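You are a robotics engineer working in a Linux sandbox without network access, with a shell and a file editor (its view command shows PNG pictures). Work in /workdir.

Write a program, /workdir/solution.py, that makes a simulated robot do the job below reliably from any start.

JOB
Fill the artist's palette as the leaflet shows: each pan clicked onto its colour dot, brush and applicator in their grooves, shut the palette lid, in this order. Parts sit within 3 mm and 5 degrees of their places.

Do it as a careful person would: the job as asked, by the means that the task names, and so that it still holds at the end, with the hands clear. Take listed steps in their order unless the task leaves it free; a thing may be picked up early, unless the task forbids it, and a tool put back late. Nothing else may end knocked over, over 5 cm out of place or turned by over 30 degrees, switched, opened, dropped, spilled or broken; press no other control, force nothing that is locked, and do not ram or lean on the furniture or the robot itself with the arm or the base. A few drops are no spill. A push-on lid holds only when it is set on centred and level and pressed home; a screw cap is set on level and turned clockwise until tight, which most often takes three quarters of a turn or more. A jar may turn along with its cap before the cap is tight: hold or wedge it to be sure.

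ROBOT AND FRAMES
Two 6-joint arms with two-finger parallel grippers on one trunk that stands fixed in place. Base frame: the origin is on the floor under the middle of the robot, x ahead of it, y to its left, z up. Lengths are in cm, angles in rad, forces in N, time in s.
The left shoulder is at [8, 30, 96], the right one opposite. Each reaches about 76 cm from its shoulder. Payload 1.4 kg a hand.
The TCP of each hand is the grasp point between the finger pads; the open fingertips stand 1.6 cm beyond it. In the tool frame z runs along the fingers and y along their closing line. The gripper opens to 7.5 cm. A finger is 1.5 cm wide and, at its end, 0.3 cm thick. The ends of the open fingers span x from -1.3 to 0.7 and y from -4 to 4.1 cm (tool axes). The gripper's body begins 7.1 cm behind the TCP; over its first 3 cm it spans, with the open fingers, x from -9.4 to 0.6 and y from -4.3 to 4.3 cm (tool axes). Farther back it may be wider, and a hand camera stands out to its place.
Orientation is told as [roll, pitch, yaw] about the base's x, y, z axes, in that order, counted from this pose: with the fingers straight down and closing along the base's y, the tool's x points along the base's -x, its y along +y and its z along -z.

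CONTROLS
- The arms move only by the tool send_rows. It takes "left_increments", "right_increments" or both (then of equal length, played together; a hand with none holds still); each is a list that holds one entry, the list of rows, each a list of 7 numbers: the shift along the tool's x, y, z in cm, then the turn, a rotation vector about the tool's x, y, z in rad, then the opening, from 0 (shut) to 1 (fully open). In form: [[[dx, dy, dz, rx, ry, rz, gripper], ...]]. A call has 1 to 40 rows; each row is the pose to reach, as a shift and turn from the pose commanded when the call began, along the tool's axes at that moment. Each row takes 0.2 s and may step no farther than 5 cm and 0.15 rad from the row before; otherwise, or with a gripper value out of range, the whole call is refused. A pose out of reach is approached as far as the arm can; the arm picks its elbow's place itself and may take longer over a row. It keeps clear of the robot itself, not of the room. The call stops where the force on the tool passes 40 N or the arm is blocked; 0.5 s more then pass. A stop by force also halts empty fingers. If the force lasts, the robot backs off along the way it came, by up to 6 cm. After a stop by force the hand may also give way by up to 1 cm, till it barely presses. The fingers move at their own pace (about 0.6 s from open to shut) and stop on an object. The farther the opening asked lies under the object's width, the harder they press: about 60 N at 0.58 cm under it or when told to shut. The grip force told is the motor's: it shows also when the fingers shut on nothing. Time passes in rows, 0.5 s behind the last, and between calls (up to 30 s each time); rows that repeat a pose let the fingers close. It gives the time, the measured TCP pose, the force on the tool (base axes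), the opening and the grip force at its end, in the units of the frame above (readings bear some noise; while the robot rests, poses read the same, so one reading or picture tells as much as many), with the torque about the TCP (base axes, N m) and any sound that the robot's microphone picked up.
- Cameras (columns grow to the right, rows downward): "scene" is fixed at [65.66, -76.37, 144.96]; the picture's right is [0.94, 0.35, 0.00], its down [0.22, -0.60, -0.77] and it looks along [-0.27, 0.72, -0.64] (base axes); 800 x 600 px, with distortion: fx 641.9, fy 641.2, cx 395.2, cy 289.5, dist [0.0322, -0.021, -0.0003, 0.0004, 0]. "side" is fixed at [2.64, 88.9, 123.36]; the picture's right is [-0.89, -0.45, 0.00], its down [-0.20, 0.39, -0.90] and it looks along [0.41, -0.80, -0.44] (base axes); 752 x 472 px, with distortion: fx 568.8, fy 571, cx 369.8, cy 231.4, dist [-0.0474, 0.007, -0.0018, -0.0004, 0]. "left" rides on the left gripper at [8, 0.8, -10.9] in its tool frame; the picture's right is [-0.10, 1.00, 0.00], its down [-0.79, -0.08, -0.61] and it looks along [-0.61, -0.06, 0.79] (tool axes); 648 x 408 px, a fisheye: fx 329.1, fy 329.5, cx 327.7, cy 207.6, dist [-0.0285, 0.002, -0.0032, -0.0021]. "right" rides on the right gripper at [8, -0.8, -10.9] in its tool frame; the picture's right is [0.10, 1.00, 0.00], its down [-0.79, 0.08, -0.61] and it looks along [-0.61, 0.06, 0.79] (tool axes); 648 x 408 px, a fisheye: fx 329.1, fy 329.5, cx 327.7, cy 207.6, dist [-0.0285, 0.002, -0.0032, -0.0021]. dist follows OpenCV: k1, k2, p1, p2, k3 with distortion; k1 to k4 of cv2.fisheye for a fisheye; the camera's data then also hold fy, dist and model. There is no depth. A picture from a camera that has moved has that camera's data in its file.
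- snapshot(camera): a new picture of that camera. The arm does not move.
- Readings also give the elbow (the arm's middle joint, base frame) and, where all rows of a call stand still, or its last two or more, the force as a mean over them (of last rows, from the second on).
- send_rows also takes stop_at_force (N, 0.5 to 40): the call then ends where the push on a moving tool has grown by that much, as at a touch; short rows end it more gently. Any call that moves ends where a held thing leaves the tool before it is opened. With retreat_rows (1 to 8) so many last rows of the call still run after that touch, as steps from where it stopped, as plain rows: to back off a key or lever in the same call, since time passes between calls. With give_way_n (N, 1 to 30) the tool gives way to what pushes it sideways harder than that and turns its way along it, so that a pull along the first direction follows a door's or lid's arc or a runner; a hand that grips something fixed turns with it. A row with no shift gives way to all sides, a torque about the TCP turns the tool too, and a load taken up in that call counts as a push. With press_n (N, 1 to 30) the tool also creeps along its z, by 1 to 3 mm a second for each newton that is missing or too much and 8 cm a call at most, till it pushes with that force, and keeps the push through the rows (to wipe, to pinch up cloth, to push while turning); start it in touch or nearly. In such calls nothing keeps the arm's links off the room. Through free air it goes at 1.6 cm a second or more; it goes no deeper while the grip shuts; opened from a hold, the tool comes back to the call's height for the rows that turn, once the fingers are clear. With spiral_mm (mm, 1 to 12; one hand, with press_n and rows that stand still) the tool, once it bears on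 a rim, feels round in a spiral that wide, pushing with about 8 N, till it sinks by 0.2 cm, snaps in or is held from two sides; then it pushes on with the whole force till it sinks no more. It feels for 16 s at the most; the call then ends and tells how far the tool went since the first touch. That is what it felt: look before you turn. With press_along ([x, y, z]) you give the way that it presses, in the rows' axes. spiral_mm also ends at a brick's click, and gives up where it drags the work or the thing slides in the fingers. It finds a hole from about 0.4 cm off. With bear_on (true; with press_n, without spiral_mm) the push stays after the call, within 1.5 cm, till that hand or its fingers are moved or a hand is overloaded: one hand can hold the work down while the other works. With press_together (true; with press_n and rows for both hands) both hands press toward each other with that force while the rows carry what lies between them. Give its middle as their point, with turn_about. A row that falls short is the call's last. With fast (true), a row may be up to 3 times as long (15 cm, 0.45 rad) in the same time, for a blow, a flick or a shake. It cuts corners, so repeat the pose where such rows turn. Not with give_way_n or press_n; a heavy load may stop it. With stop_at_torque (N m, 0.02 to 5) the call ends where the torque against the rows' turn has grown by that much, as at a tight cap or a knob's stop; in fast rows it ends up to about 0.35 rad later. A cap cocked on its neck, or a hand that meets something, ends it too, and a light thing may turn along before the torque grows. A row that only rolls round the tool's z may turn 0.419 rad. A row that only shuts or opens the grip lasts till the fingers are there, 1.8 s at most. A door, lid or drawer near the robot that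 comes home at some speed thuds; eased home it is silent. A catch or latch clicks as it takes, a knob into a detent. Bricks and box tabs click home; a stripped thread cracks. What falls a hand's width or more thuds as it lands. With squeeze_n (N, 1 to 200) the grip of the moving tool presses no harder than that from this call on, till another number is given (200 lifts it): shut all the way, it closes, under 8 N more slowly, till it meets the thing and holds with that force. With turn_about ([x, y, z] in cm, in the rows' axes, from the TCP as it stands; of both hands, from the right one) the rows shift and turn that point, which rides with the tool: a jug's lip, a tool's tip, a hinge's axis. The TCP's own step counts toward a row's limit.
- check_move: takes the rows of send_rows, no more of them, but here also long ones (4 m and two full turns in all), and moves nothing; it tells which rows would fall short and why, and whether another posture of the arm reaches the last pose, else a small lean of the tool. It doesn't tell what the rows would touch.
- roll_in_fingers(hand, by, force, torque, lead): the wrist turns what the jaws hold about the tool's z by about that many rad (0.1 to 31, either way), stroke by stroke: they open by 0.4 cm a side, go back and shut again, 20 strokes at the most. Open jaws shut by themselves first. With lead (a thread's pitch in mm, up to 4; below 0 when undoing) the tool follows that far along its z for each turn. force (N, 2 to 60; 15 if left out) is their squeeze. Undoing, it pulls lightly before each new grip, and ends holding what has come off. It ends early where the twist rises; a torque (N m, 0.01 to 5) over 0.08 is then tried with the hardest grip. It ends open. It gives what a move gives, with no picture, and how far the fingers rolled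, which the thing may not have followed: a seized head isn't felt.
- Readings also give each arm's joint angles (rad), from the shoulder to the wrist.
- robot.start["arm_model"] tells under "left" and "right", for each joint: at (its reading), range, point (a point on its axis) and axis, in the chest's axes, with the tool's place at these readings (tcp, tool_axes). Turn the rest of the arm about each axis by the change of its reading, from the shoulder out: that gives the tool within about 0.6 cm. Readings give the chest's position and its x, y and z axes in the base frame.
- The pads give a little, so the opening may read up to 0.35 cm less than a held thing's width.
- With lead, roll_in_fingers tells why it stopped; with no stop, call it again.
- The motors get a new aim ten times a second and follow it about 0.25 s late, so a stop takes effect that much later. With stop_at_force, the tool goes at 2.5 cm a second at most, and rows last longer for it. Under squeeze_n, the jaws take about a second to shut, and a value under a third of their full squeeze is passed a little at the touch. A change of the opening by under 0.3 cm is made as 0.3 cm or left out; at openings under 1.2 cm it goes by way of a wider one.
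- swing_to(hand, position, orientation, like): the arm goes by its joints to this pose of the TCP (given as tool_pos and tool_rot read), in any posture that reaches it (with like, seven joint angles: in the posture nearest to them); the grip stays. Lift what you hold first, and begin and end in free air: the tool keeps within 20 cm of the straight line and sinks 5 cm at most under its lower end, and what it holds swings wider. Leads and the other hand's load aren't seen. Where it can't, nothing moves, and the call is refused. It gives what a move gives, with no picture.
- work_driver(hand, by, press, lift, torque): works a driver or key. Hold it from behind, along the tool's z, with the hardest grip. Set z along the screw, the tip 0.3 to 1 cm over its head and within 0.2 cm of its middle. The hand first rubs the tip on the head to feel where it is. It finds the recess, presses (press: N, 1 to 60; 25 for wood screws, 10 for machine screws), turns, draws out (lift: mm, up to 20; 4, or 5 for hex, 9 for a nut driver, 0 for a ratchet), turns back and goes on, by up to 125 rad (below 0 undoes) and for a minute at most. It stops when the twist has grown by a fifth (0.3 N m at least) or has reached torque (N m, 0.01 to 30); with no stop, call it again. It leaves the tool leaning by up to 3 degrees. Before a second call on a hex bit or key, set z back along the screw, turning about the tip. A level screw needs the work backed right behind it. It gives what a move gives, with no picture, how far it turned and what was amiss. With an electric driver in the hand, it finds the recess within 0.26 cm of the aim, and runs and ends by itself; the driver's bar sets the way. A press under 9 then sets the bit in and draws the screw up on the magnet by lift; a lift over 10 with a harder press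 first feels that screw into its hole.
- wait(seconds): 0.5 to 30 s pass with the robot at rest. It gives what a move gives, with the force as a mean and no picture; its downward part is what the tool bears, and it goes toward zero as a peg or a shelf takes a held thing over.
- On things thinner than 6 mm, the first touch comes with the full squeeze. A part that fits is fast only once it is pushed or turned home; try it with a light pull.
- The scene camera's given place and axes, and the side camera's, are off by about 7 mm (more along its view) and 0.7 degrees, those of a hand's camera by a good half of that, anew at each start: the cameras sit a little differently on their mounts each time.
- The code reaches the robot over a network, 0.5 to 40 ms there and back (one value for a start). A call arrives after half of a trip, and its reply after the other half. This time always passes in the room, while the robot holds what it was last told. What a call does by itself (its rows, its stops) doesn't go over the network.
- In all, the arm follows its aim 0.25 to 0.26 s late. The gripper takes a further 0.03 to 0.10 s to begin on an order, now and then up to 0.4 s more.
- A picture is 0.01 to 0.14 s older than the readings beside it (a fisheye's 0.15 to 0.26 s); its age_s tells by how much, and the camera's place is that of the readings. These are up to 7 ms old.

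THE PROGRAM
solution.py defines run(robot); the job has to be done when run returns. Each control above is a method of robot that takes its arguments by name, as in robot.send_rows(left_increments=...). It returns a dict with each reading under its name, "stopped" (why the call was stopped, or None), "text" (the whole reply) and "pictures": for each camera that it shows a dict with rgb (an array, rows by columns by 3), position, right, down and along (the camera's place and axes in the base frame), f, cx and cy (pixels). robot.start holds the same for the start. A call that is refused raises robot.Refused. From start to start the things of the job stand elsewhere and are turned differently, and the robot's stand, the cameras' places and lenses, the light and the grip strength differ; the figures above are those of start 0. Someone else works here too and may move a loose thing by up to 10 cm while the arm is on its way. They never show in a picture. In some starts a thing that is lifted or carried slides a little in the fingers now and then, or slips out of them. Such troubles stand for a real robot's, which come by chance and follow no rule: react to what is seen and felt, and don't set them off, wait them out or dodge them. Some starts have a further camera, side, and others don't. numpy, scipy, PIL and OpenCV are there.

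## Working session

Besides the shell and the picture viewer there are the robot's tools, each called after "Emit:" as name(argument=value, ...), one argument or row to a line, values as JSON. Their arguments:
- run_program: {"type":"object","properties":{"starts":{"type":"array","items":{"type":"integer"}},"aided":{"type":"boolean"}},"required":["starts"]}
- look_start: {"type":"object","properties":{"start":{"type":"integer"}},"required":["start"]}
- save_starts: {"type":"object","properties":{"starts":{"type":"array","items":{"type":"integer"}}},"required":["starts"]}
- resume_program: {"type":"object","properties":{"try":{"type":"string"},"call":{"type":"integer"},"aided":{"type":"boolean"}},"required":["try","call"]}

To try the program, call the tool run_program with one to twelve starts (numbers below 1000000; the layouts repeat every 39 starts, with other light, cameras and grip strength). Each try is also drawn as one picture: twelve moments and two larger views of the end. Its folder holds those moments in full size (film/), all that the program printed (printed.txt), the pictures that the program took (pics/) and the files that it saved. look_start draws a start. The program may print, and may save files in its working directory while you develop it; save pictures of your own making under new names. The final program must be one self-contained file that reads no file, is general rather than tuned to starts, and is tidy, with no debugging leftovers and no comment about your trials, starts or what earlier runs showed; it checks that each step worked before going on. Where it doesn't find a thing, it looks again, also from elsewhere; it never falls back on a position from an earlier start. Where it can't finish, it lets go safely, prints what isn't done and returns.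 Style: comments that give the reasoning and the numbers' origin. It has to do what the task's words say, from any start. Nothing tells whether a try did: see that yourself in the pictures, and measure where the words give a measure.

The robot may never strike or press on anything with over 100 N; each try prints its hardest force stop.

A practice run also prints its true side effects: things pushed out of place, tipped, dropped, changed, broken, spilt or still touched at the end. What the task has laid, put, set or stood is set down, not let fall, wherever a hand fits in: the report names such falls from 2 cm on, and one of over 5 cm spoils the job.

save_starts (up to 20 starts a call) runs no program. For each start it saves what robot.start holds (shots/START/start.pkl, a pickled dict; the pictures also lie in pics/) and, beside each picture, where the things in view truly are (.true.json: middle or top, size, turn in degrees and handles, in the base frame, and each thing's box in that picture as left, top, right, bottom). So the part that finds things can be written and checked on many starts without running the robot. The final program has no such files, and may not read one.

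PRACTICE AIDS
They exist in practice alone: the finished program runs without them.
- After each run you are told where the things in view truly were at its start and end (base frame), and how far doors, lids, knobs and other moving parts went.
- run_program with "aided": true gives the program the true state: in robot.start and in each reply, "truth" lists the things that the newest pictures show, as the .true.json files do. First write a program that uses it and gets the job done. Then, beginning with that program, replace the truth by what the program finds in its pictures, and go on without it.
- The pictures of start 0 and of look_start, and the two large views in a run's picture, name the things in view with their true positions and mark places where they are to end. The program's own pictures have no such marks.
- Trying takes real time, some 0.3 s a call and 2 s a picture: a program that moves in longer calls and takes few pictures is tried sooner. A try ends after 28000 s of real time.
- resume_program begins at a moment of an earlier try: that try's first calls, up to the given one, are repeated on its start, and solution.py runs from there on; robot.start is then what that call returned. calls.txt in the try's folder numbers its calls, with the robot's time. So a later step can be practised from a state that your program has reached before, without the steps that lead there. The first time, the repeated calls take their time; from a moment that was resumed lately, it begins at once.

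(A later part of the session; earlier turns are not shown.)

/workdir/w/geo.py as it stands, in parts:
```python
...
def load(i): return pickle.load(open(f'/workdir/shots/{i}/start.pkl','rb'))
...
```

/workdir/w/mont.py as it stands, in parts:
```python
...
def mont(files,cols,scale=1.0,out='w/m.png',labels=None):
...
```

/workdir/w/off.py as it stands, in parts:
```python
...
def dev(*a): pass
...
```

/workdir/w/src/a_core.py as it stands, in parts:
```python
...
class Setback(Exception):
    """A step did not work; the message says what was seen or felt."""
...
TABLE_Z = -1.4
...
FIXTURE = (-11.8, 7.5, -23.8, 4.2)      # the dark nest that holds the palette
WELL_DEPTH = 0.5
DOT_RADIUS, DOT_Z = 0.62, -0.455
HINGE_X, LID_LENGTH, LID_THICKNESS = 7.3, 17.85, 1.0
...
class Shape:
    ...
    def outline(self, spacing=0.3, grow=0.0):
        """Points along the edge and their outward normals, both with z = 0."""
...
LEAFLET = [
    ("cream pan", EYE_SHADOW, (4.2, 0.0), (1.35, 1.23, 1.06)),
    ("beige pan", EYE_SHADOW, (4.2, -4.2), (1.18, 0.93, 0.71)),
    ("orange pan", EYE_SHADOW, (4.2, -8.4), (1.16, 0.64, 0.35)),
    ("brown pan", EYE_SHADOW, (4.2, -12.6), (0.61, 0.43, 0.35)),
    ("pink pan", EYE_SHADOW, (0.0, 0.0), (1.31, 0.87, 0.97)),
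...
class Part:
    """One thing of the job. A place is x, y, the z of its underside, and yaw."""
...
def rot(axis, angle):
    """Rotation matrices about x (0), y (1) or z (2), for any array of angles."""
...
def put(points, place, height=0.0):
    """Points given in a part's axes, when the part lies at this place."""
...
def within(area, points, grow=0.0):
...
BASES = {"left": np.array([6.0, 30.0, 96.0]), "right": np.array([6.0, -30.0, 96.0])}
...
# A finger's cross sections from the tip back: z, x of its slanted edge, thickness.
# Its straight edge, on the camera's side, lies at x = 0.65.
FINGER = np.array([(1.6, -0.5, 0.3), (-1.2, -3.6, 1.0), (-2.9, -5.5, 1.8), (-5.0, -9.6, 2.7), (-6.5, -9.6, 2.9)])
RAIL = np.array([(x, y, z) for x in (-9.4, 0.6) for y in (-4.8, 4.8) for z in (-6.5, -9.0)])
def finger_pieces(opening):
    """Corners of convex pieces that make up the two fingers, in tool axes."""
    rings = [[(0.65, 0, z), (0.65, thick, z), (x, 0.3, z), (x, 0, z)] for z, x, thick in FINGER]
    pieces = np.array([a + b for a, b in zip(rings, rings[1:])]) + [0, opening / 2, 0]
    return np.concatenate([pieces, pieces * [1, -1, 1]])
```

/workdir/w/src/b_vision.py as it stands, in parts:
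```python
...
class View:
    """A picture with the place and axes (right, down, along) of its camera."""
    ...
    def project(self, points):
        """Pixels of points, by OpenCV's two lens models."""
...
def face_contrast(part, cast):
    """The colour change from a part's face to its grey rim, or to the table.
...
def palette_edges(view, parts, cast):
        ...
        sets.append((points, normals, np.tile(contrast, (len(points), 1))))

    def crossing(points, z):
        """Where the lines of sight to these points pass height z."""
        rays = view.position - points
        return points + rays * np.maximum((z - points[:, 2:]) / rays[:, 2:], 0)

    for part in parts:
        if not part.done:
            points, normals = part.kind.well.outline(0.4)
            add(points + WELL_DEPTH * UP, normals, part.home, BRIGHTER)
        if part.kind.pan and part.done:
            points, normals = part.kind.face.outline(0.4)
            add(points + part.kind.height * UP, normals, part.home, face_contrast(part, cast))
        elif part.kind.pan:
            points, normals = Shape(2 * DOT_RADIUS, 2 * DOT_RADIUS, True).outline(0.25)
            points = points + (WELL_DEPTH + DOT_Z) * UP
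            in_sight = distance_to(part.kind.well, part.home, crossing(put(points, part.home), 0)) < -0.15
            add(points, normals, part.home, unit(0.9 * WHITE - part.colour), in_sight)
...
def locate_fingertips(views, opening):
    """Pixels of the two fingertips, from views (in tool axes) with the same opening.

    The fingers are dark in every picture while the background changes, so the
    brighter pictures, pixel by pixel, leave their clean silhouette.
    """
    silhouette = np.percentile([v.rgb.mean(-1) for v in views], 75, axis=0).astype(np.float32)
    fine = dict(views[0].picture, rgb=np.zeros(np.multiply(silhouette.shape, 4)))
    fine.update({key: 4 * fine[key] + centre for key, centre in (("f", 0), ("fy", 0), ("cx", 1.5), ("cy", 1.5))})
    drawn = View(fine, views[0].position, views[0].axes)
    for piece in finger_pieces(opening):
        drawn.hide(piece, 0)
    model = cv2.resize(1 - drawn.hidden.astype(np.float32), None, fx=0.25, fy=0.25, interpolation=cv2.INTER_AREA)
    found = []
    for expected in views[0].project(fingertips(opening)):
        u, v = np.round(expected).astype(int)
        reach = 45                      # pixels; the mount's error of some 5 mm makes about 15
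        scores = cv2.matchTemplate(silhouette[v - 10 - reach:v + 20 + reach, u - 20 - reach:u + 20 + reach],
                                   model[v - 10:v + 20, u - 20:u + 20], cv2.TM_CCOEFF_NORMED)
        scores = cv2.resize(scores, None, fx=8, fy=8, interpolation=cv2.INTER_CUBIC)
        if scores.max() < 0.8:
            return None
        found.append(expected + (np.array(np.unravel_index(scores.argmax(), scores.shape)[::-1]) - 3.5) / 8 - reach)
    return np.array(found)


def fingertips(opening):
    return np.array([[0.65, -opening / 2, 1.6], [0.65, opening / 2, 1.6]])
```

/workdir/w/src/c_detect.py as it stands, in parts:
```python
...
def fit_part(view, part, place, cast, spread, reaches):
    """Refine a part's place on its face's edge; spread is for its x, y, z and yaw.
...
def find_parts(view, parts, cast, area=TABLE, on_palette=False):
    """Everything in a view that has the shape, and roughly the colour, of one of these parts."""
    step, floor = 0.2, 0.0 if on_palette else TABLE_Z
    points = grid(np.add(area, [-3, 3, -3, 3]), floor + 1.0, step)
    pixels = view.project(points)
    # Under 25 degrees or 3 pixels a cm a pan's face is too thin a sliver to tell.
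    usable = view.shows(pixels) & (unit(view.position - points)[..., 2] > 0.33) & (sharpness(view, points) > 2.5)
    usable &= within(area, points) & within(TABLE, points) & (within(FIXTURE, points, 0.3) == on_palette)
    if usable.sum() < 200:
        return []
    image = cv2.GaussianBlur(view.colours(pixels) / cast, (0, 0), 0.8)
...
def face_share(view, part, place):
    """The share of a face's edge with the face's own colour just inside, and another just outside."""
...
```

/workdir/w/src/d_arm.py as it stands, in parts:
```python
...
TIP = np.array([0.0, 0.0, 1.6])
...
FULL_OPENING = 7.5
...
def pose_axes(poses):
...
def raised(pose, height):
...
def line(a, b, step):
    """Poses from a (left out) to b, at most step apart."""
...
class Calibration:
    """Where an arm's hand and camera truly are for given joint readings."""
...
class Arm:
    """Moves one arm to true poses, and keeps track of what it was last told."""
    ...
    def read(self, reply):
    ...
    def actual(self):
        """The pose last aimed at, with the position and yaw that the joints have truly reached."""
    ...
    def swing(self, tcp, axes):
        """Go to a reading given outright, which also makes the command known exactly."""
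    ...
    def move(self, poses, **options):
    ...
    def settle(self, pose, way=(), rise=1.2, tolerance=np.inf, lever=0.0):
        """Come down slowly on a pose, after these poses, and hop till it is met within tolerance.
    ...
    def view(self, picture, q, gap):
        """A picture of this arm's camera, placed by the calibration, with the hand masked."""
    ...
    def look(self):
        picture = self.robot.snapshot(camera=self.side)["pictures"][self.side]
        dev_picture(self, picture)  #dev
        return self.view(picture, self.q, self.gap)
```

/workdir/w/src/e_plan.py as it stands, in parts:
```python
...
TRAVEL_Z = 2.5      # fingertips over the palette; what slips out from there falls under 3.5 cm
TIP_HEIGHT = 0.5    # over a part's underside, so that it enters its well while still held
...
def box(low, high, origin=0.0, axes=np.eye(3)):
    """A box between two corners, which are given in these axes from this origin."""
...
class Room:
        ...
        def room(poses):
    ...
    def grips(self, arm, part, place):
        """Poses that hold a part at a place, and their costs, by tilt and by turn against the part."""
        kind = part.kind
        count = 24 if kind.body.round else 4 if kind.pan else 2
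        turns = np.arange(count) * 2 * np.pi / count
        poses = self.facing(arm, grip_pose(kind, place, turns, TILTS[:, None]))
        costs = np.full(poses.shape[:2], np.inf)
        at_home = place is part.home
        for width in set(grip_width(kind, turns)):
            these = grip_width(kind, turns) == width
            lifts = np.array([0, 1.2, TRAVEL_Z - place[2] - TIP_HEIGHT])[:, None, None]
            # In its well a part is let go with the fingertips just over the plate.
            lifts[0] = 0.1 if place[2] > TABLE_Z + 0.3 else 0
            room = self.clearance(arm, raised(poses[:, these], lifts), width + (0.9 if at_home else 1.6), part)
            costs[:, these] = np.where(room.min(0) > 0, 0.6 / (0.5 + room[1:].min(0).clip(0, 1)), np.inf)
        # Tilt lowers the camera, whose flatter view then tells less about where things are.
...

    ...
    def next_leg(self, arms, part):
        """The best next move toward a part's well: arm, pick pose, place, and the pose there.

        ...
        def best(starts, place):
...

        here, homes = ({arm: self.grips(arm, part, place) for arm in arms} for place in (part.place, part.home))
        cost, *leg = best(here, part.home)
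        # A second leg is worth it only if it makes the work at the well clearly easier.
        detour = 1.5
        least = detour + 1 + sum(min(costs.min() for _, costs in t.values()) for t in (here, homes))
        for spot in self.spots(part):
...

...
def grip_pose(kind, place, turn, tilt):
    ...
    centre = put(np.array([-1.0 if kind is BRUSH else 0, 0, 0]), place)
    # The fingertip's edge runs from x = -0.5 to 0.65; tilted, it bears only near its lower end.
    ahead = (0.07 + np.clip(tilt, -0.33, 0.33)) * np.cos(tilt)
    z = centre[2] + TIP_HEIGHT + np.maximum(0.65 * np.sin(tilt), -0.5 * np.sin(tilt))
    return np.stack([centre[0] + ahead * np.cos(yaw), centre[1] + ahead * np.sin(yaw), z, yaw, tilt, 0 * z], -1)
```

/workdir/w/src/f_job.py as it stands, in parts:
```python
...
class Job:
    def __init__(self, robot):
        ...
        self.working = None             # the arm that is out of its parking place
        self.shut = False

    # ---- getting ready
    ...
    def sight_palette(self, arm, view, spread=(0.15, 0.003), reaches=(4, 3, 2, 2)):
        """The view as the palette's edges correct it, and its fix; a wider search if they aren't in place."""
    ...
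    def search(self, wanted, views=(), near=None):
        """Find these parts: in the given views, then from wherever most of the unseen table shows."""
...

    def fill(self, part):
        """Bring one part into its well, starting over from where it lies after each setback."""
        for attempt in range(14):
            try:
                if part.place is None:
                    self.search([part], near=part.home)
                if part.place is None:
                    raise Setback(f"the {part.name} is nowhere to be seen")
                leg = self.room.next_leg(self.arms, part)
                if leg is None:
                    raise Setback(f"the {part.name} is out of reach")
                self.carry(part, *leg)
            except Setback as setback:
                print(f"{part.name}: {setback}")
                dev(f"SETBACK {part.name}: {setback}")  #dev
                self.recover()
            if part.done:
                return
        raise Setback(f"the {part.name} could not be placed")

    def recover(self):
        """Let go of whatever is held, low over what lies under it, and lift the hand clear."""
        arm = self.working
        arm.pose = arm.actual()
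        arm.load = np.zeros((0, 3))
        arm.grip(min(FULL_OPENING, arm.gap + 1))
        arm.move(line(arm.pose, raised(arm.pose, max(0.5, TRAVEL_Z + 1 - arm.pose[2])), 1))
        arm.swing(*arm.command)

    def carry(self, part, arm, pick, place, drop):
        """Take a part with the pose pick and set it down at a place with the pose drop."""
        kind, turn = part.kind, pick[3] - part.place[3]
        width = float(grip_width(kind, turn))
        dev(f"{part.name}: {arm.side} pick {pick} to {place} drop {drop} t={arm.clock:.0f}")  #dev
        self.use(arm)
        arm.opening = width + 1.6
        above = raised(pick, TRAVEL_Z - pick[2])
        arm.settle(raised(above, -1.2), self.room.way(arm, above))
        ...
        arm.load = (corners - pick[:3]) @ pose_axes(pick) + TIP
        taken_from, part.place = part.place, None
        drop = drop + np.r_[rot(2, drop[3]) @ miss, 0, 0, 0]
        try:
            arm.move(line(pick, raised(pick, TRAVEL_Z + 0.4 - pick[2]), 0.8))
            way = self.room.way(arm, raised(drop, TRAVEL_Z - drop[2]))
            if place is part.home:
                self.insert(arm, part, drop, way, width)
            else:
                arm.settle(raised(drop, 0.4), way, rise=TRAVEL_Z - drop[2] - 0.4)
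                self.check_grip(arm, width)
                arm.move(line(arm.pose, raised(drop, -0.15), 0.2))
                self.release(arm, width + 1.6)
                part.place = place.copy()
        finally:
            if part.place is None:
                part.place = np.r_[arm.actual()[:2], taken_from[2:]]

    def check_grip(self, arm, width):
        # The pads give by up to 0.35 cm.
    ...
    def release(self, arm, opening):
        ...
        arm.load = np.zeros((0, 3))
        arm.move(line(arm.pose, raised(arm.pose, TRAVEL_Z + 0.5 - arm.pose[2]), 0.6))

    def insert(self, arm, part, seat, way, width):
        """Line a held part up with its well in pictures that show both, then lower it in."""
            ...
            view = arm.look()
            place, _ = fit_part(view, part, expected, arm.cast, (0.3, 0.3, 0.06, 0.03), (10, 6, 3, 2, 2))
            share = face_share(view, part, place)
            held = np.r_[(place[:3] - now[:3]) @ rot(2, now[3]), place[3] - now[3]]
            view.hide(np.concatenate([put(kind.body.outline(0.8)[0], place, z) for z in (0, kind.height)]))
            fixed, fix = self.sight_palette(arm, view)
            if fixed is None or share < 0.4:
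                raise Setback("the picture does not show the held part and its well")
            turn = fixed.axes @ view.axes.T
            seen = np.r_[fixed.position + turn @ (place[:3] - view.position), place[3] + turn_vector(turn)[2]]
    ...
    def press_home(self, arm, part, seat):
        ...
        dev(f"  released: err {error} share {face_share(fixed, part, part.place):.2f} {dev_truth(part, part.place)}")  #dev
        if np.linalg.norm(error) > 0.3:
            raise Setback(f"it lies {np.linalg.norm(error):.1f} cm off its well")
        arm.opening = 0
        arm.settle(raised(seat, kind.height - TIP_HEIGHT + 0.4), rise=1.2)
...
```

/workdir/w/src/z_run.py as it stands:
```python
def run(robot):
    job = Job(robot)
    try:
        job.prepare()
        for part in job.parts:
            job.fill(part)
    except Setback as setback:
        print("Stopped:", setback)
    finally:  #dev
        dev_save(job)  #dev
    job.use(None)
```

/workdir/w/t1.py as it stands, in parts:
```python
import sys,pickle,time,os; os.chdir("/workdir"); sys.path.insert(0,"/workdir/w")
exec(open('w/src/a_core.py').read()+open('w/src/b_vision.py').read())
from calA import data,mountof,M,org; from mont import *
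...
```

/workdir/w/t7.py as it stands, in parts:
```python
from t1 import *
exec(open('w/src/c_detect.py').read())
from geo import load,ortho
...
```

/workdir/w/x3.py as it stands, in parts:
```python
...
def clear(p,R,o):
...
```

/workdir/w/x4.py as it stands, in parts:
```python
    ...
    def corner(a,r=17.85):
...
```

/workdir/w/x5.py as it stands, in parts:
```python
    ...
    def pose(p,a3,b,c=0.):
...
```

```bash
cd /workdir; grep -v '^~' runs/011_start9/dev.txt | grep -v 'out of reach' | cut -c1-330; grep '^~' runs/011_start9/dev.txt | tail -22
```

```text
palette score 0.82
origin [38.9 14.4 75.4]
  share 0.20, searching
  cal left [-3.42 -1.41 19.9   0.38  0.16  0.  ] off [0.78 0.65 0.09] [ 2.39  1.42 -1.61]
  share 0.21, searching
  cal left [ -4.95 -20.78   9.32  -2.42  -0.34   0.  ] off [ 0.53 -1.67 -0.21] [ 0.42 -1.03 -0.07]
  cal left [-7.86 -5.89  5.92 -1.33  0.69  0.  ] off [ 0.28 -0.25 -0.32] [-0.28  0.15 -0.14]
  cal left [-22.56  -1.67  16.21  -1.96  -0.24   0.  ] off [ 0.21  0.22 -0.18] [-0.12  0.3   0.15]
  cal left [ 8.69  6.48 15.66 -1.66  0.53  0.  ] off [-0.07  0.05  0.12] [ 0.14 -0.12  0.16]
  cal left [ -4.72 -23.59  18.18   0.32   0.46   0.  ] off [-0.04  0.02 -0.05] [-0.06 -0.06 -0.08]
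  cal left [-12.38  15.23  12.16   0.79  -0.27   0.  ] off [ 0.03  0.16 -0.03] [-0.2  -0.12 -0.1 ]
  cal left [-12.88   8.88  11.81   0.58   0.38   0.  ] off [0.06 0.04 0.1 ] [-0.03  0.28 -0.03]
  cal left [-15.5  -19.61  16.2    0.19   0.69   0.  ] off [-0.01  0.05 -0.01] [-0.   -0.07  0.03]
  cal left [-6.44 -5.54 18.29 -2.08  0.18  0.  ] off [-0.04  0.08 -0.1 ] [-0.17 -0.09 -0.04]
model left off [-0.08  0.17 -0.67  2.54 -0.73  1.76] base [ 0.7  -0.39 -0.41] lean [ 0.22 -0.92] mount [-0.36  0.7   0.12] [-0.34  0.32 -0.13] sag [0.05 0.05 0.8  1.46]
   resid tip [0.04 0.04 0.04] rot [0.1  0.11 0.07] tips [-0.25 -1.72 -0.05 -1.98]
  share 0.11, searching
  cal right [ -2.2  -30.76  19.21   1.41   0.02   0.  ] off [-0.06 -0.49  0.34] [ 1.85 -2.55  0.63]
  cal right [-18.56 -24.71  15.26  -0.39   0.57   0.  ] off [-0.57  0.66 -0.26] [-0.52 -0.66 -0.08]
  cal right [-10.71  -0.43  10.26  -0.27   0.05   0.  ] off [0.29 0.08 0.05] [0.08 0.1  0.03]
  cal right [-4.31 -2.51  4.49  2.49  0.38  0.  ] off [-0.1  -0.4   0.03] [-0.22  0.03 -0.03]
  cal right [ -4.28 -32.76  16.44   0.53   0.58   0.  ] off [ 0.05 -0.03  0.1 ] [-0.06 -0.2   0.1 ]
  cal right [-19.78 -14.37  17.99   2.15  -0.26   0.  ] off [-0.07  0.09 -0.05] [0.23 0.09 0.01]
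  cal right [-21.48 -27.52  17.22   1.92   0.09   0.  ] off [-0.03 -0.04  0.16] [-0.18  0.12  0.07]
  cal right [-2.82 -2.16  4.69  0.62  0.58  0.  ] off [ 0.08 -0.03  0.04] [0.09 0.1  0.05]
  cal right [ -7.81 -26.34  12.46  -0.84  -0.24   0.  ] off [-0.14  0.1  -0.01] [-0.05 -0.18 -0.04]
  cal right [ 11.8  -29.33  16.29   0.5    0.2    0.  ] off [-0.08 -0.   -0.03] [-0.18  0.04 -0.  ]
model right off [-0.25 -0.03 -0.28 -2.5  -0.41 -0.6 ] base [-1.23 -0.02  0.07] lean [-0.14 -0.56] mount [ 0.35  0.02 -0.42] [-0.19 -0.26 -0.22] sag [0.04 0.02 0.63 1.54]
   resid tip [0.04 0.05 0.06] rot [0.1  0.08 0.05] tips [-0.78 -1.96  0.21 -1.72]
leaflet [ 0.65 14.9  -2.59]
search: missing [] unseen 174
parts off: 
touch right [ 18. -48.] r 52 tilt 12 z [0.25 0.1  0.1  0.09 0.07 0.06]
touch right [ -4. -50.] r 30 tilt 0 z [0.31 0.06 0.05 0.05 0.04 0.04]
touch right [  1. -45.] r 34 tilt 0 z [0.18 0.06 0.05 0.05 0.04 0.02]
touch right [  1. -40.] r 35 tilt 0 z [0.14 0.06 0.05 0.04 0.03 0.01]
touch left [-9. 25.] r 25 tilt 0 z [ 0.34  0.01  0.   -0.03 -0.06 -0.1 ]
touch left [-4. 25.] r 29 tilt 0 z [ 0.27  0.05  0.02 -0.   -0.06 -0.1 ]
touch left [  1. -40.] r 64 tilt 39 z [ 0.29 -0.05 -0.11 -0.14 -0.17 -0.22]
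touch left [  0. -45.] r 68 tilt 48 z [ 0.52 -0.05 -0.1  -0.19 -0.19 -0.23]
cream pan: left pick [-11.96   9.88  -0.9   -0.52   0.    -0.  ] to [ 4.2   0.   -0.5  -1.57] drop [ 4.24 -0.06  0.   -1.05  0.    0.  ] t=314
  spot cream pan [-11.9    9.91  -1.39  -0.  ] moved [ 0.12 -0.    0.    0.  ] [vs truth [ 0.05 -0.04  0.06] tilt 0]
  gripped gap 2.46 miss [-0.14 -0.   -0.08]
SETBACK cream pan: the picture does not show the held part and its well
Traceback (most recent call last):
  File "solution.py", line 1581, in run
    job.fill(part)
    ~~~~~~~~^^^^^^
  File "solution.py", line 1380, in fill
    raise Setback(f"the {part.name} could not be placed")
<run_path>.Setback: the cream pan could not be placed

END t=369 real=181 done 0 pictures 22
~  settle err [-0.04 -0.04 -0.12 -0.03] lag [ 0.21  0.47 -0.21  0.1   0.07  0.06]
~  settle err [-0.01  0.08  0.09  0.26] lag [ 0.1   0.53 -0.06 -0.16  0.18  0.21]
~  settle err [-0.01 -0.04 -0.05 -0.14] lag [ 0.15  0.66 -0.43  0.29  0.12  0.12]
~  settle err [-0.02 -0.01  0.   -0.16] lag [-0.07  0.2   0.09 -0.22  0.02  0.06]
~  settle err [-0.1  -0.08  0.04 -0.05] lag [ 0.15  0.22  0.11 -0.53  0.27  0.22]
~  settle err [ 0.14  0.01  0.1  -0.17] lag [ 0.16  0.54 -0.04 -0.22  0.14  0.07]
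~  settle err [ 0.06  0.15 -0.15 -0.05] lag [ 0.1   0.09  0.27 -0.11  0.39 -0.05]
~  settle err [-0.03 -0.07  0.07  0.23] lag [ 0.03  0.35  0.06 -0.06  0.14  0.12]
~  settle err [ 0.01 -0.04  0.05  0.06] lag [ 0.2   0.39  0.12 -0.2   0.35  0.36]
~  settle err [-0.09  0.21 -0.28 -0.1 ] lag [ 0.22  0.32 -0.15 -0.33  0.44  0.16]
~  settle err [ 0.08 -0.1   0.12 -0.15] lag [ 0.13  0.12  0.48 -0.63  0.17  0.07]
~  settle err [-0.09  0.15  0.04  0.03] lag [ 0.16  0.7  -0.38 -0.24  0.25  0.08]
~  settle err [ 0.07 -0.16  0.04  0.01] lag [ 0.17  0.16  0.48 -0.8   0.25  0.12]
~  settle err [ 0.13 -0.09  0.26  0.12] lag [ 0.12  0.3   0.64 -0.74  0.3   0.18]
~  settle err [-0.15  0.19 -0.28  0.11] lag [ 0.15  0.5  -0.17 -0.51  0.3   0.37]
~  settle err [ 0.02 -0.06 -0.05 -0.01] lag [ 0.21  0.41 -0.21 -0.13  0.44  0.3 ]
~  settle err [ 0.19 -0.09  0.04 -0.13] lag [ 0.13  0.14  0.31 -0.38  0.2   0.09]
~  picture 20 t=322 real=157
~  settle err [-0.03 -0.04  0.02 -0.13] lag [ 0.21  0.45 -0.02 -0.07  0.14  0.04]
~  settle err [-0.01 -0.03  0.06  0.38] lag [ 0.21  0.57 -0.05 -0.04  0.12  0.42]
~  picture 21 t=335 real=165
~  palette share 0.92
```

```bash
cd /workdir; cat >> w/off.py <<'E'
def loadrun(r):
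    D=pickle.load(open(glob.glob(f'runs/{r}*/dev.pkl')[0],'rb')); return D
def runview(D,k):
    L=D['log'][k]; a=Arm.__new__(Arm); a.side=L['side']; a.model=Calibration(a.side,BASES[a.side]-L['base']); a.model.x=L['x']; a.model.tips=1; a.q=L['q']; a.pose=L['pose']; a.cast=D['state']['arms'][a.side]['cast']
    return a,a.view(dict(L['picture'],rgb=cv2.imdecode(L['picture']['rgb'],1)),L['q'],L['gap'])
def show(v,pts=(),k=2,box=None,mask=True):
    im=cv2.resize(v.rgb[...,::-1],None,fx=k,fy=k,interpolation=cv2.INTER_CUBIC)
    if mask: cv2.drawContours(im,cv2.findContours(cv2.resize(v.hidden,None,fx=k,fy=k),cv2.RETR_LIST,cv2.CHAIN_APPROX_NONE)[0],-1,(255,120,0),1)
    for P,c in zip(pts,((0,0,255),(0,255,0),(255,0,255))):
        for u in (v.project(P)+.5)*k-.5: cv2.circle(im,tuple(np.round(u*8).astype(int)),8,c,-1,cv2.LINE_AA,3)
    if box: im=im[int(box[1]*k):int(box[3]*k),int(box[0]*k):int(box[2]*k)]
    return im
E
cat > w/v1.py <<'E'
from off import *
D=loadrun('011'); mont([show(runview(D,k)[1],k=1.25) for k in (20,21)],2)
E
python w/v1.py
```

```text
(no output)
```

View /workdir/w/m.png

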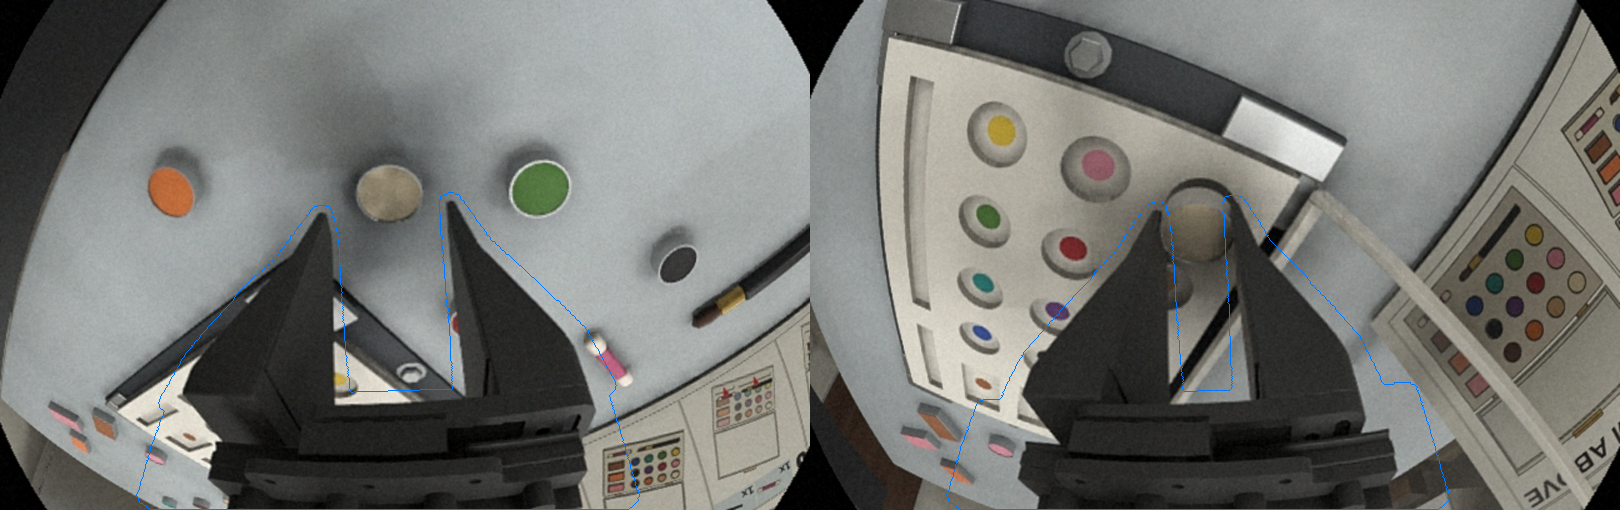

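```bash
cd /workdir; cat > w/v1.py <<'E'
from off import *
D=loadrun('011'); a,v=runview(D,21); part=Part(*LEAFLET[0]); now=a.actual()
exp=np.r_[now[:3]+rot(2,now[3])@[-.07+.14,0,-.42],0]
place,sh=fit_part(v,part,exp,a.cast,(.3,.3,.06,.03),(10,6,3,2,2)); print(exp,place,sh,face_share(v,part,place),a.cast)
pts=[put(part.kind.face.outline(.3)[0],exp,1.1),put(part.kind.face.outline(.3)[0],place,1.1)]
v2=View(dict(v.picture,rgb=np.clip(v.rgb*1.8,0,255).astype(np.uint8)),v.position,v.axes,v.hidden)
c=v.rgb.astype(np.float32)@face_contrast(part,a.cast); c=np.clip(200+cv2.GaussianBlur(c.astype(np.float32),(0,0),1)*8,0,255).astype(np.uint8)
v3=View(dict(v.picture,rgb=np.dstack([c]*3)),v.position,v.axes,v.hidden)
b=(255,125,365,235); mont([show(v2,k=4.5,box=b,mask=False),show(v2,pts,k=4.5,box=b),show(v3,k=4.5,box=b,mask=False)],3)
E
python w/v1.py
```

```text
[ 4.19 -0.03  0.36  0.  ] [ 4.22 -0.08  0.34  0.  ] 0.5333333333333333 0.23333333333333334 [0.99 1.01 1.  ]
```

View /workdir/w/m.png

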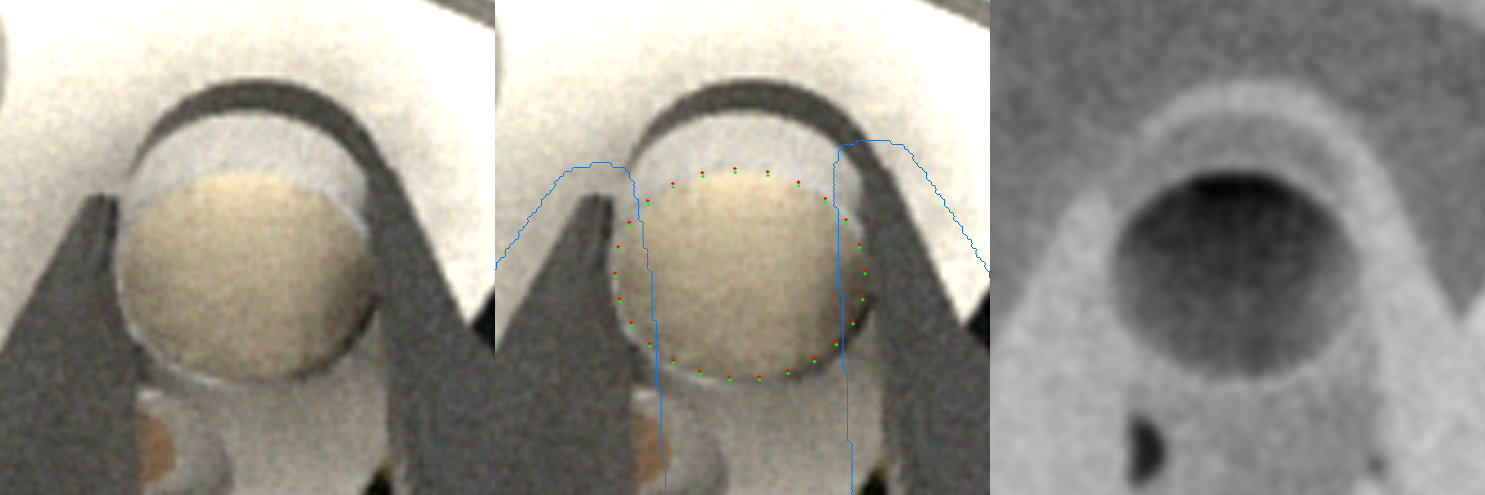

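```bash
cd /workdir; python - <<'E'
def sub(f,*pairs):
    s=open('w/src/'+f).read()
    for a,b in pairs:
        assert a in s,(f,a); s=s.replace(a,b)
    open('w/src/'+f,'w').write(s)
open('w/sub.py','w').write('''def sub(f,*pairs):
    s=open('/workdir/w/src/'+f).read()
    for a,b in pairs:
        assert a in s,(f,a); s=s.replace(a,b)
    open('/workdir/w/src/'+f,'w').write(s)
def between(f,a,b,new):
    s=open('/workdir/w/src/'+f).read(); i=s.index(a); j=s.index(b,i+1) if b else len(s)
    open('/workdir/w/src/'+f,'w').write(s[:i]+new+s[j:])
''')
import sys; sys.path.insert(0,'w'); from sub import *
sub('b_vision.py',("[[0.65, -opening / 2, 1.6], [0.65, opening / 2, 1.6]]","[[0.65, -opening / 2, 1.6], [0.65, opening / 2, 1.6]]"),
 ("""    return np.array(found)
""","""    return np.array(found)
"""))
sub('b_vision.py',("def fingertips(opening):\n    return np.array([[0.65, -opening / 2, 1.6], [0.65, opening / 2, 1.6]])","def fingertips(opening):\n    return np.array([[TIP_CORNER, -opening / 2, 1.6], [TIP_CORNER, opening / 2, 1.6]])"))
sub('a_core.py',("# Its straight edge, on the camera's side, lies at x = 0.65.\n","# Its straight edge, on the camera's side, lies at x = 0.65 and ends in a corner at x = 0.5.\nTIP_CORNER = 0.5\n"),
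 ("    pieces = np.array([a + b","    rings[0][:2] = [(TIP_CORNER, 0, 1.6), (TIP_CORNER, 0.3, 1.6)]\n    pieces = np.array([a + b"))
sub('e_plan.py',("""    # The fingertip's edge runs from x = -0.5 to 0.65; tilted, it bears only near its lower end.
    ahead = (0.07 + np.clip(tilt, -0.33, 0.33)) * np.cos(tilt)
    z = centre[2] + TIP_HEIGHT + np.maximum(0.65 * np.sin(tilt), -0.5 * np.sin(tilt))
""","""    # Tilted, the fingertip's edge bears only near its lower corner.
    ahead = np.clip(tilt, -0.3, 0.3) * np.cos(tilt)
    z = centre[2] + TIP_HEIGHT + TIP_CORNER * np.abs(np.sin(tilt))
"""),
("""        cost, *leg = best(here, part.home)
""","""        cost, *leg = best(here, part.home)
        if within(FIXTURE, part.place):
            cost = np.inf               # it may lie askew there, so it is first laid flat on the table
"""),
("""            lifts[0] = 0.1 if place[2] > TABLE_Z + 0.3 else 0
""","""            lifts[0] = 0.1 * at_home
"""))
sub('d_arm.py',("""        return self.view(picture, self.q, self.gap)""","""        # A held part's face shows right up to the pads, so the mask keeps back from them.
        return self.view(picture, self.q, self.gap + (0.9 if len(self.load) else 0))"""))
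between('f_job.py','    def fill(self','    def carry(','''    def fill(self, part):
        """Bring one part into its well, starting over from where it lies after each setback."""
        for _ in range(14):
            if part.place is None:
                self.search([part], near=self.lost_at)
            if part.place is None:
                raise Setback(f"the {part.name} is nowhere to be seen")
            leg = self.room.next_leg(self.arms, part)
            if leg is None:
                raise Setback(f"the {part.name} is out of reach")
            try:
                self.carry(part, *leg)
            except Setback as setback:
                print(f"{part.name}: {setback}")
                dev(f"SETBACK {part.name}: {setback}")  #dev
                self.recover()
            if part.done:
                return
        raise Setback(f"the {part.name} could not be placed")

    def recover(self):
        """Set down whatever is still held, right where the hand is, and lift the hand clear."""
        arm = self.working
        arm.pose = arm.actual()
        self.lost_at = arm.pose
        if len(arm.load) and arm.gap > 0.5:
            corners = arm.pose[:3] + (arm.load - TIP) @ pose_axes(arm.pose).T
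            floor = 0 if within(FIXTURE, corners).any() else TABLE_Z
            arm.move(line(arm.pose, raised(arm.pose, min(0, floor - corners[:, 2].min())), 0.4))
        self.release(arm, min(FULL_OPENING, arm.gap + 1))
        arm.swing(*arm.command)

''')
sub('f_job.py',("        self.shut = False\n","        self.lost_at = None             # where the hand was at the last setback\n        self.shut = False\n"),
("        taken_from, part.place = part.place, None\n","        part.place = None\n"),
("""        try:
            arm.move(line(pick, raised(pick, TRAVEL_Z + 0.4 - pick[2]), 0.8))
            way = self.room.way(arm, raised(drop, TRAVEL_Z - drop[2]))
            if place is part.home:
                self.insert(arm, part, drop, way, width)
            else:
                arm.settle(raised(drop, 0.4), way, rise=TRAVEL_Z - drop[2] - 0.4)
                self.check_grip(arm, width)
                arm.move(line(arm.pose, raised(drop, -0.15), 0.2))
                self.release(arm, width + 1.6)
                part.place = place.copy()
        finally:
            if part.place is None:
                part.place = np.r_[arm.actual()[:2], taken_from[2:]]
""","""        arm.move(line(pick, raised(pick, TRAVEL_Z + 0.4 - pick[2]), 0.8))
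        way = self.room.way(arm, raised(drop, TRAVEL_Z - drop[2]))
        if place is part.home:
            self.insert(arm, part, drop, way, width)
        else:
            arm.settle(raised(drop, 0.4), way, rise=TRAVEL_Z - drop[2] - 0.4)
            self.check_grip(arm, width)
            arm.move(line(arm.pose, raised(drop, -0.4 if from_palette else -0.15), 0.2))
            self.release(arm, width + 1.6)
            part.place = place.copy()
"""),
("""        arm.opening = width + 1.6
        above =""","""        from_palette = within(FIXTURE, part.place)
        arm.opening = width + 1.6
        above ="""),
("raised(arm.pose, TRAVEL_Z + 0.5 - arm.pose[2]), 0.6))","raised(arm.pose, max(0.5, TRAVEL_Z + 0.5 - arm.pose[2])), 0.6))"),
("""            place, _ = fit_part(view, part, expected, arm.cast, (0.3, 0.3, 0.06, 0.03), (10, 6, 3, 2, 2))
            share = face_share(view, part, place)
""","""            place, share = fit_part(view, part, expected, arm.cast, (0.3, 0.3, 0.06, 0.03), (10, 6, 3, 2, 2))
            if share < 0.3:
                place = expected
"""),
("""            fixed, fix = self.sight_palette(arm, view)
            if fixed is None or share < 0.4:
                raise Setback("the picture does not show the held part and its well")
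""","""            # Where a picture fails, the calibration alone is good to about a millimetre.
            fixed = self.sight_palette(arm, view)[0] or view
"""),
("""        if np.linalg.norm(error) > 0.3:
""","""        if np.linalg.norm(error) > 0.3:
            part.place[2] = ON_PALETTE_Z
"""),
("""        if not part.done:
            raise Setback("it did not click")""","""        if not part.done:
            part.place[2] = ON_PALETTE_Z
            raise Setback("it did not click")"""))
sub('c_detect.py',("0.0 if on_palette else TABLE_Z","ON_PALETTE_Z if on_palette else TABLE_Z"))
sub('a_core.py',("DOT_RADIUS, DOT_Z","ON_PALETTE_Z = -0.25                    # a stray part lies on the face, in a well, or askew between\nDOT_RADIUS, DOT_Z"))
sub('z_run.py',("    finally:  #dev\n","    except Exception:  #dev\n        dev(traceback.format_exc())  #dev\n    finally:  #dev\n"))
E
python w/build.py dev
```

```text
1575 lines
```

Emit:
run_program(
  starts=[9,15],
  aided=true,
)

```text
start 9: the program ran to its end; ended at 1286 s after 555 calls; force stops 0; side effects: none; picture: runs/012_start9/film.png
truly, at the start (base frame, cm): palette brush middle [44.2, 41.5, 74.6], turned -87.0 degrees; shadow applicator middle [43.8, 29.0, 74.5], turned 8.0 degrees; cream eye shadow pan middle [26.3, 24.7, 74.5], turned -86.0 degrees; beige eye shadow pan middle [47.5, -16.6, 74.5], turned -114.0 degrees; orange eye shadow pan middle [20.3, 17.2, 74.5], turned -58.0 degrees; brown eye shadow pan middle [47.7, -25.8, 74.5], turned 41.0 degrees; pink eye shadow pan middle [35.4, -15.0, 74.5], turned 91.0 degrees; red eye shadow pan middle [34.4, 24.0, 74.5], turned 73.0 degrees; purple eye shadow pan middle [54.3, -17.0, 74.5], turned -99.0 degrees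; black eye shadow pan middle [37.7, 34.7, 74.5], turned 146.0 degrees; yellow eye shadow pan middle [52.7, -31.9, 74.5], turned -19.0 degrees; green eye shadow pan middle [29.5, 29.8, 74.5], turned 16.0 degrees; teal eye shadow pan middle [46.5, -34.7, 74.5], turned -127.0 degrees; blue eye shadow pan middle [21.6, 41.1, 74.5], turned -132.0 degrees; pink blusher pan middle [24.9, -23.6, 74.5], turned 34.0 degrees; orange blusher pan middle [28.9, -30.6, 74.5], turned 114.0 degrees
truly, at the end (base frame, cm): palette brush middle [44.2, 41.5, 74.6], turned -87.0 degrees; shadow applicator middle [43.8, 29.0, 74.5], turned 8.0 degrees; cream eye shadow pan middle [42.4, 14.9, 75.5], turned -116.0 degrees; beige eye shadow pan middle [42.5, 10.7, 75.5], turned 64.0 degrees; orange eye shadow pan middle [42.5, 6.5, 75.5], turned -104.0 degrees; brown eye shadow pan middle [42.5, 2.3, 75.5], turned 115.0 degrees; pink eye shadow pan middle [35.4, -15.0, 74.5], turned 91.0 degrees; red eye shadow pan middle [34.4, 24.0, 74.5], turned 73.0 degrees; purple eye shadow pan middle [54.3, -17.0, 74.5], turned -99.0 degrees; black eye shadow pan middle [37.7, 34.7, 74.5], turned 146.0 degrees; yellow eye shadow pan middle [52.7, -31.9, 74.5], turned -19.0 degrees; green eye shadow pan middle [29.5, 29.8, 74.5], turned 16.0 degrees; teal eye shadow pan middle [46.5, -34.7, 74.5], turned -127.0 degrees; blue eye shadow pan middle [21.6, 41.1, 74.5], turned -132.0 degrees; pink blusher pan middle [18.2, 15.6, 74.5], turned -30.0 degrees; orange blusher pan middle [28.9, -30.6, 74.5], turned 114.0 degrees
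orange pan: it did not click
orange pan: the fingers are 0.0 cm apart, not 2.6
pink pan: it did not click
pink pan: it did not click
pink pan: it did not click
pink pan: it did not click
pink pan: it did not click
pink pan: it did not click
pink pan: it did not click
Stopped: the pink pan could not be placed

start 15: the program ran to its end; ended at 430 s after 167 calls; force stops 0; side effects: none; picture: runs/012_start15/film.png
truly, at the start (base frame, cm): palette brush middle [57.8, 34.9, 74.6], turned -16.0 degrees; shadow applicator middle [48.2, 40.0, 74.5], turned 74.0 degrees; cream eye shadow pan middle [35.0, 32.6, 74.5], turned -76.0 degrees; beige eye shadow pan middle [33.1, -17.5, 74.5], turned -148.0 degrees; orange eye shadow pan middle [36.5, 3.9, 74.5], turned 172.0 degrees; brown eye shadow pan middle [47.4, -28.3, 74.5], turned -172.0 degrees; pink eye shadow pan middle [33.4, -0.9, 74.5], turned -81.0 degrees; red eye shadow pan middle [60.6, 46.9, 74.5], turned -143.0 degrees; purple eye shadow pan middle [62.9, -27.8, 74.5], turned -1.0 degrees; black eye shadow pan middle [37.6, 43.0, 74.5], turned 108.0 degrees; yellow eye shadow pan middle [49.2, -39.9, 74.5], turned 110.0 degrees; green eye shadow pan middle [47.1, 23.1, 74.5], turned -26.0 degrees; teal eye shadow pan middle [32.9, -31.4, 74.5], turned -166.0 degrees; blue eye shadow pan middle [34.8, -6.8, 74.5], turned -72.0 degrees; pink blusher pan middle [57.7, -44.3, 74.5], turned 78.0 degrees; orange blusher pan middle [41.9, -21.2, 74.5], turned 87.0 degrees
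truly, at the end (base frame, cm): palette brush middle [57.8, 34.9, 74.6], turned -16.0 degrees; shadow applicator middle [48.2, 40.0, 74.5], turned 74.0 degrees; cream eye shadow pan middle [35.0, 32.6, 74.5], turned -76.0 degrees; beige eye shadow pan middle [33.1, -17.5, 74.5], turned -148.0 degrees; orange eye shadow pan middle [36.5, 3.9, 74.5], turned 172.0 degrees; brown eye shadow pan middle [47.4, -28.3, 74.5], turned -172.0 degrees; pink eye shadow pan middle [33.4, -0.9, 74.5], turned -81.0 degrees; red eye shadow pan middle [60.6, 46.9, 74.5], turned -143.0 degrees; purple eye shadow pan middle [62.9, -27.8, 74.5], turned -1.0 degrees; black eye shadow pan middle [37.6, 43.0, 74.5], turned 108.0 degrees; yellow eye shadow pan middle [49.2, -39.9, 74.5], turned 110.0 degrees; green eye shadow pan middle [47.1, 23.1, 74.5], turned -26.0 degrees; teal eye shadow pan middle [32.9, -31.4, 74.5], turned -166.0 degrees; blue eye shadow pan middle [34.8, -6.8, 74.5], turned -72.0 degrees; pink blusher pan middle [57.7, -44.3, 74.5], turned 78.0 degrees; orange blusher pan middle [41.9, -21.2, 74.5], turned 87.0 degrees
Stopped: the cream pan could not be placed
```

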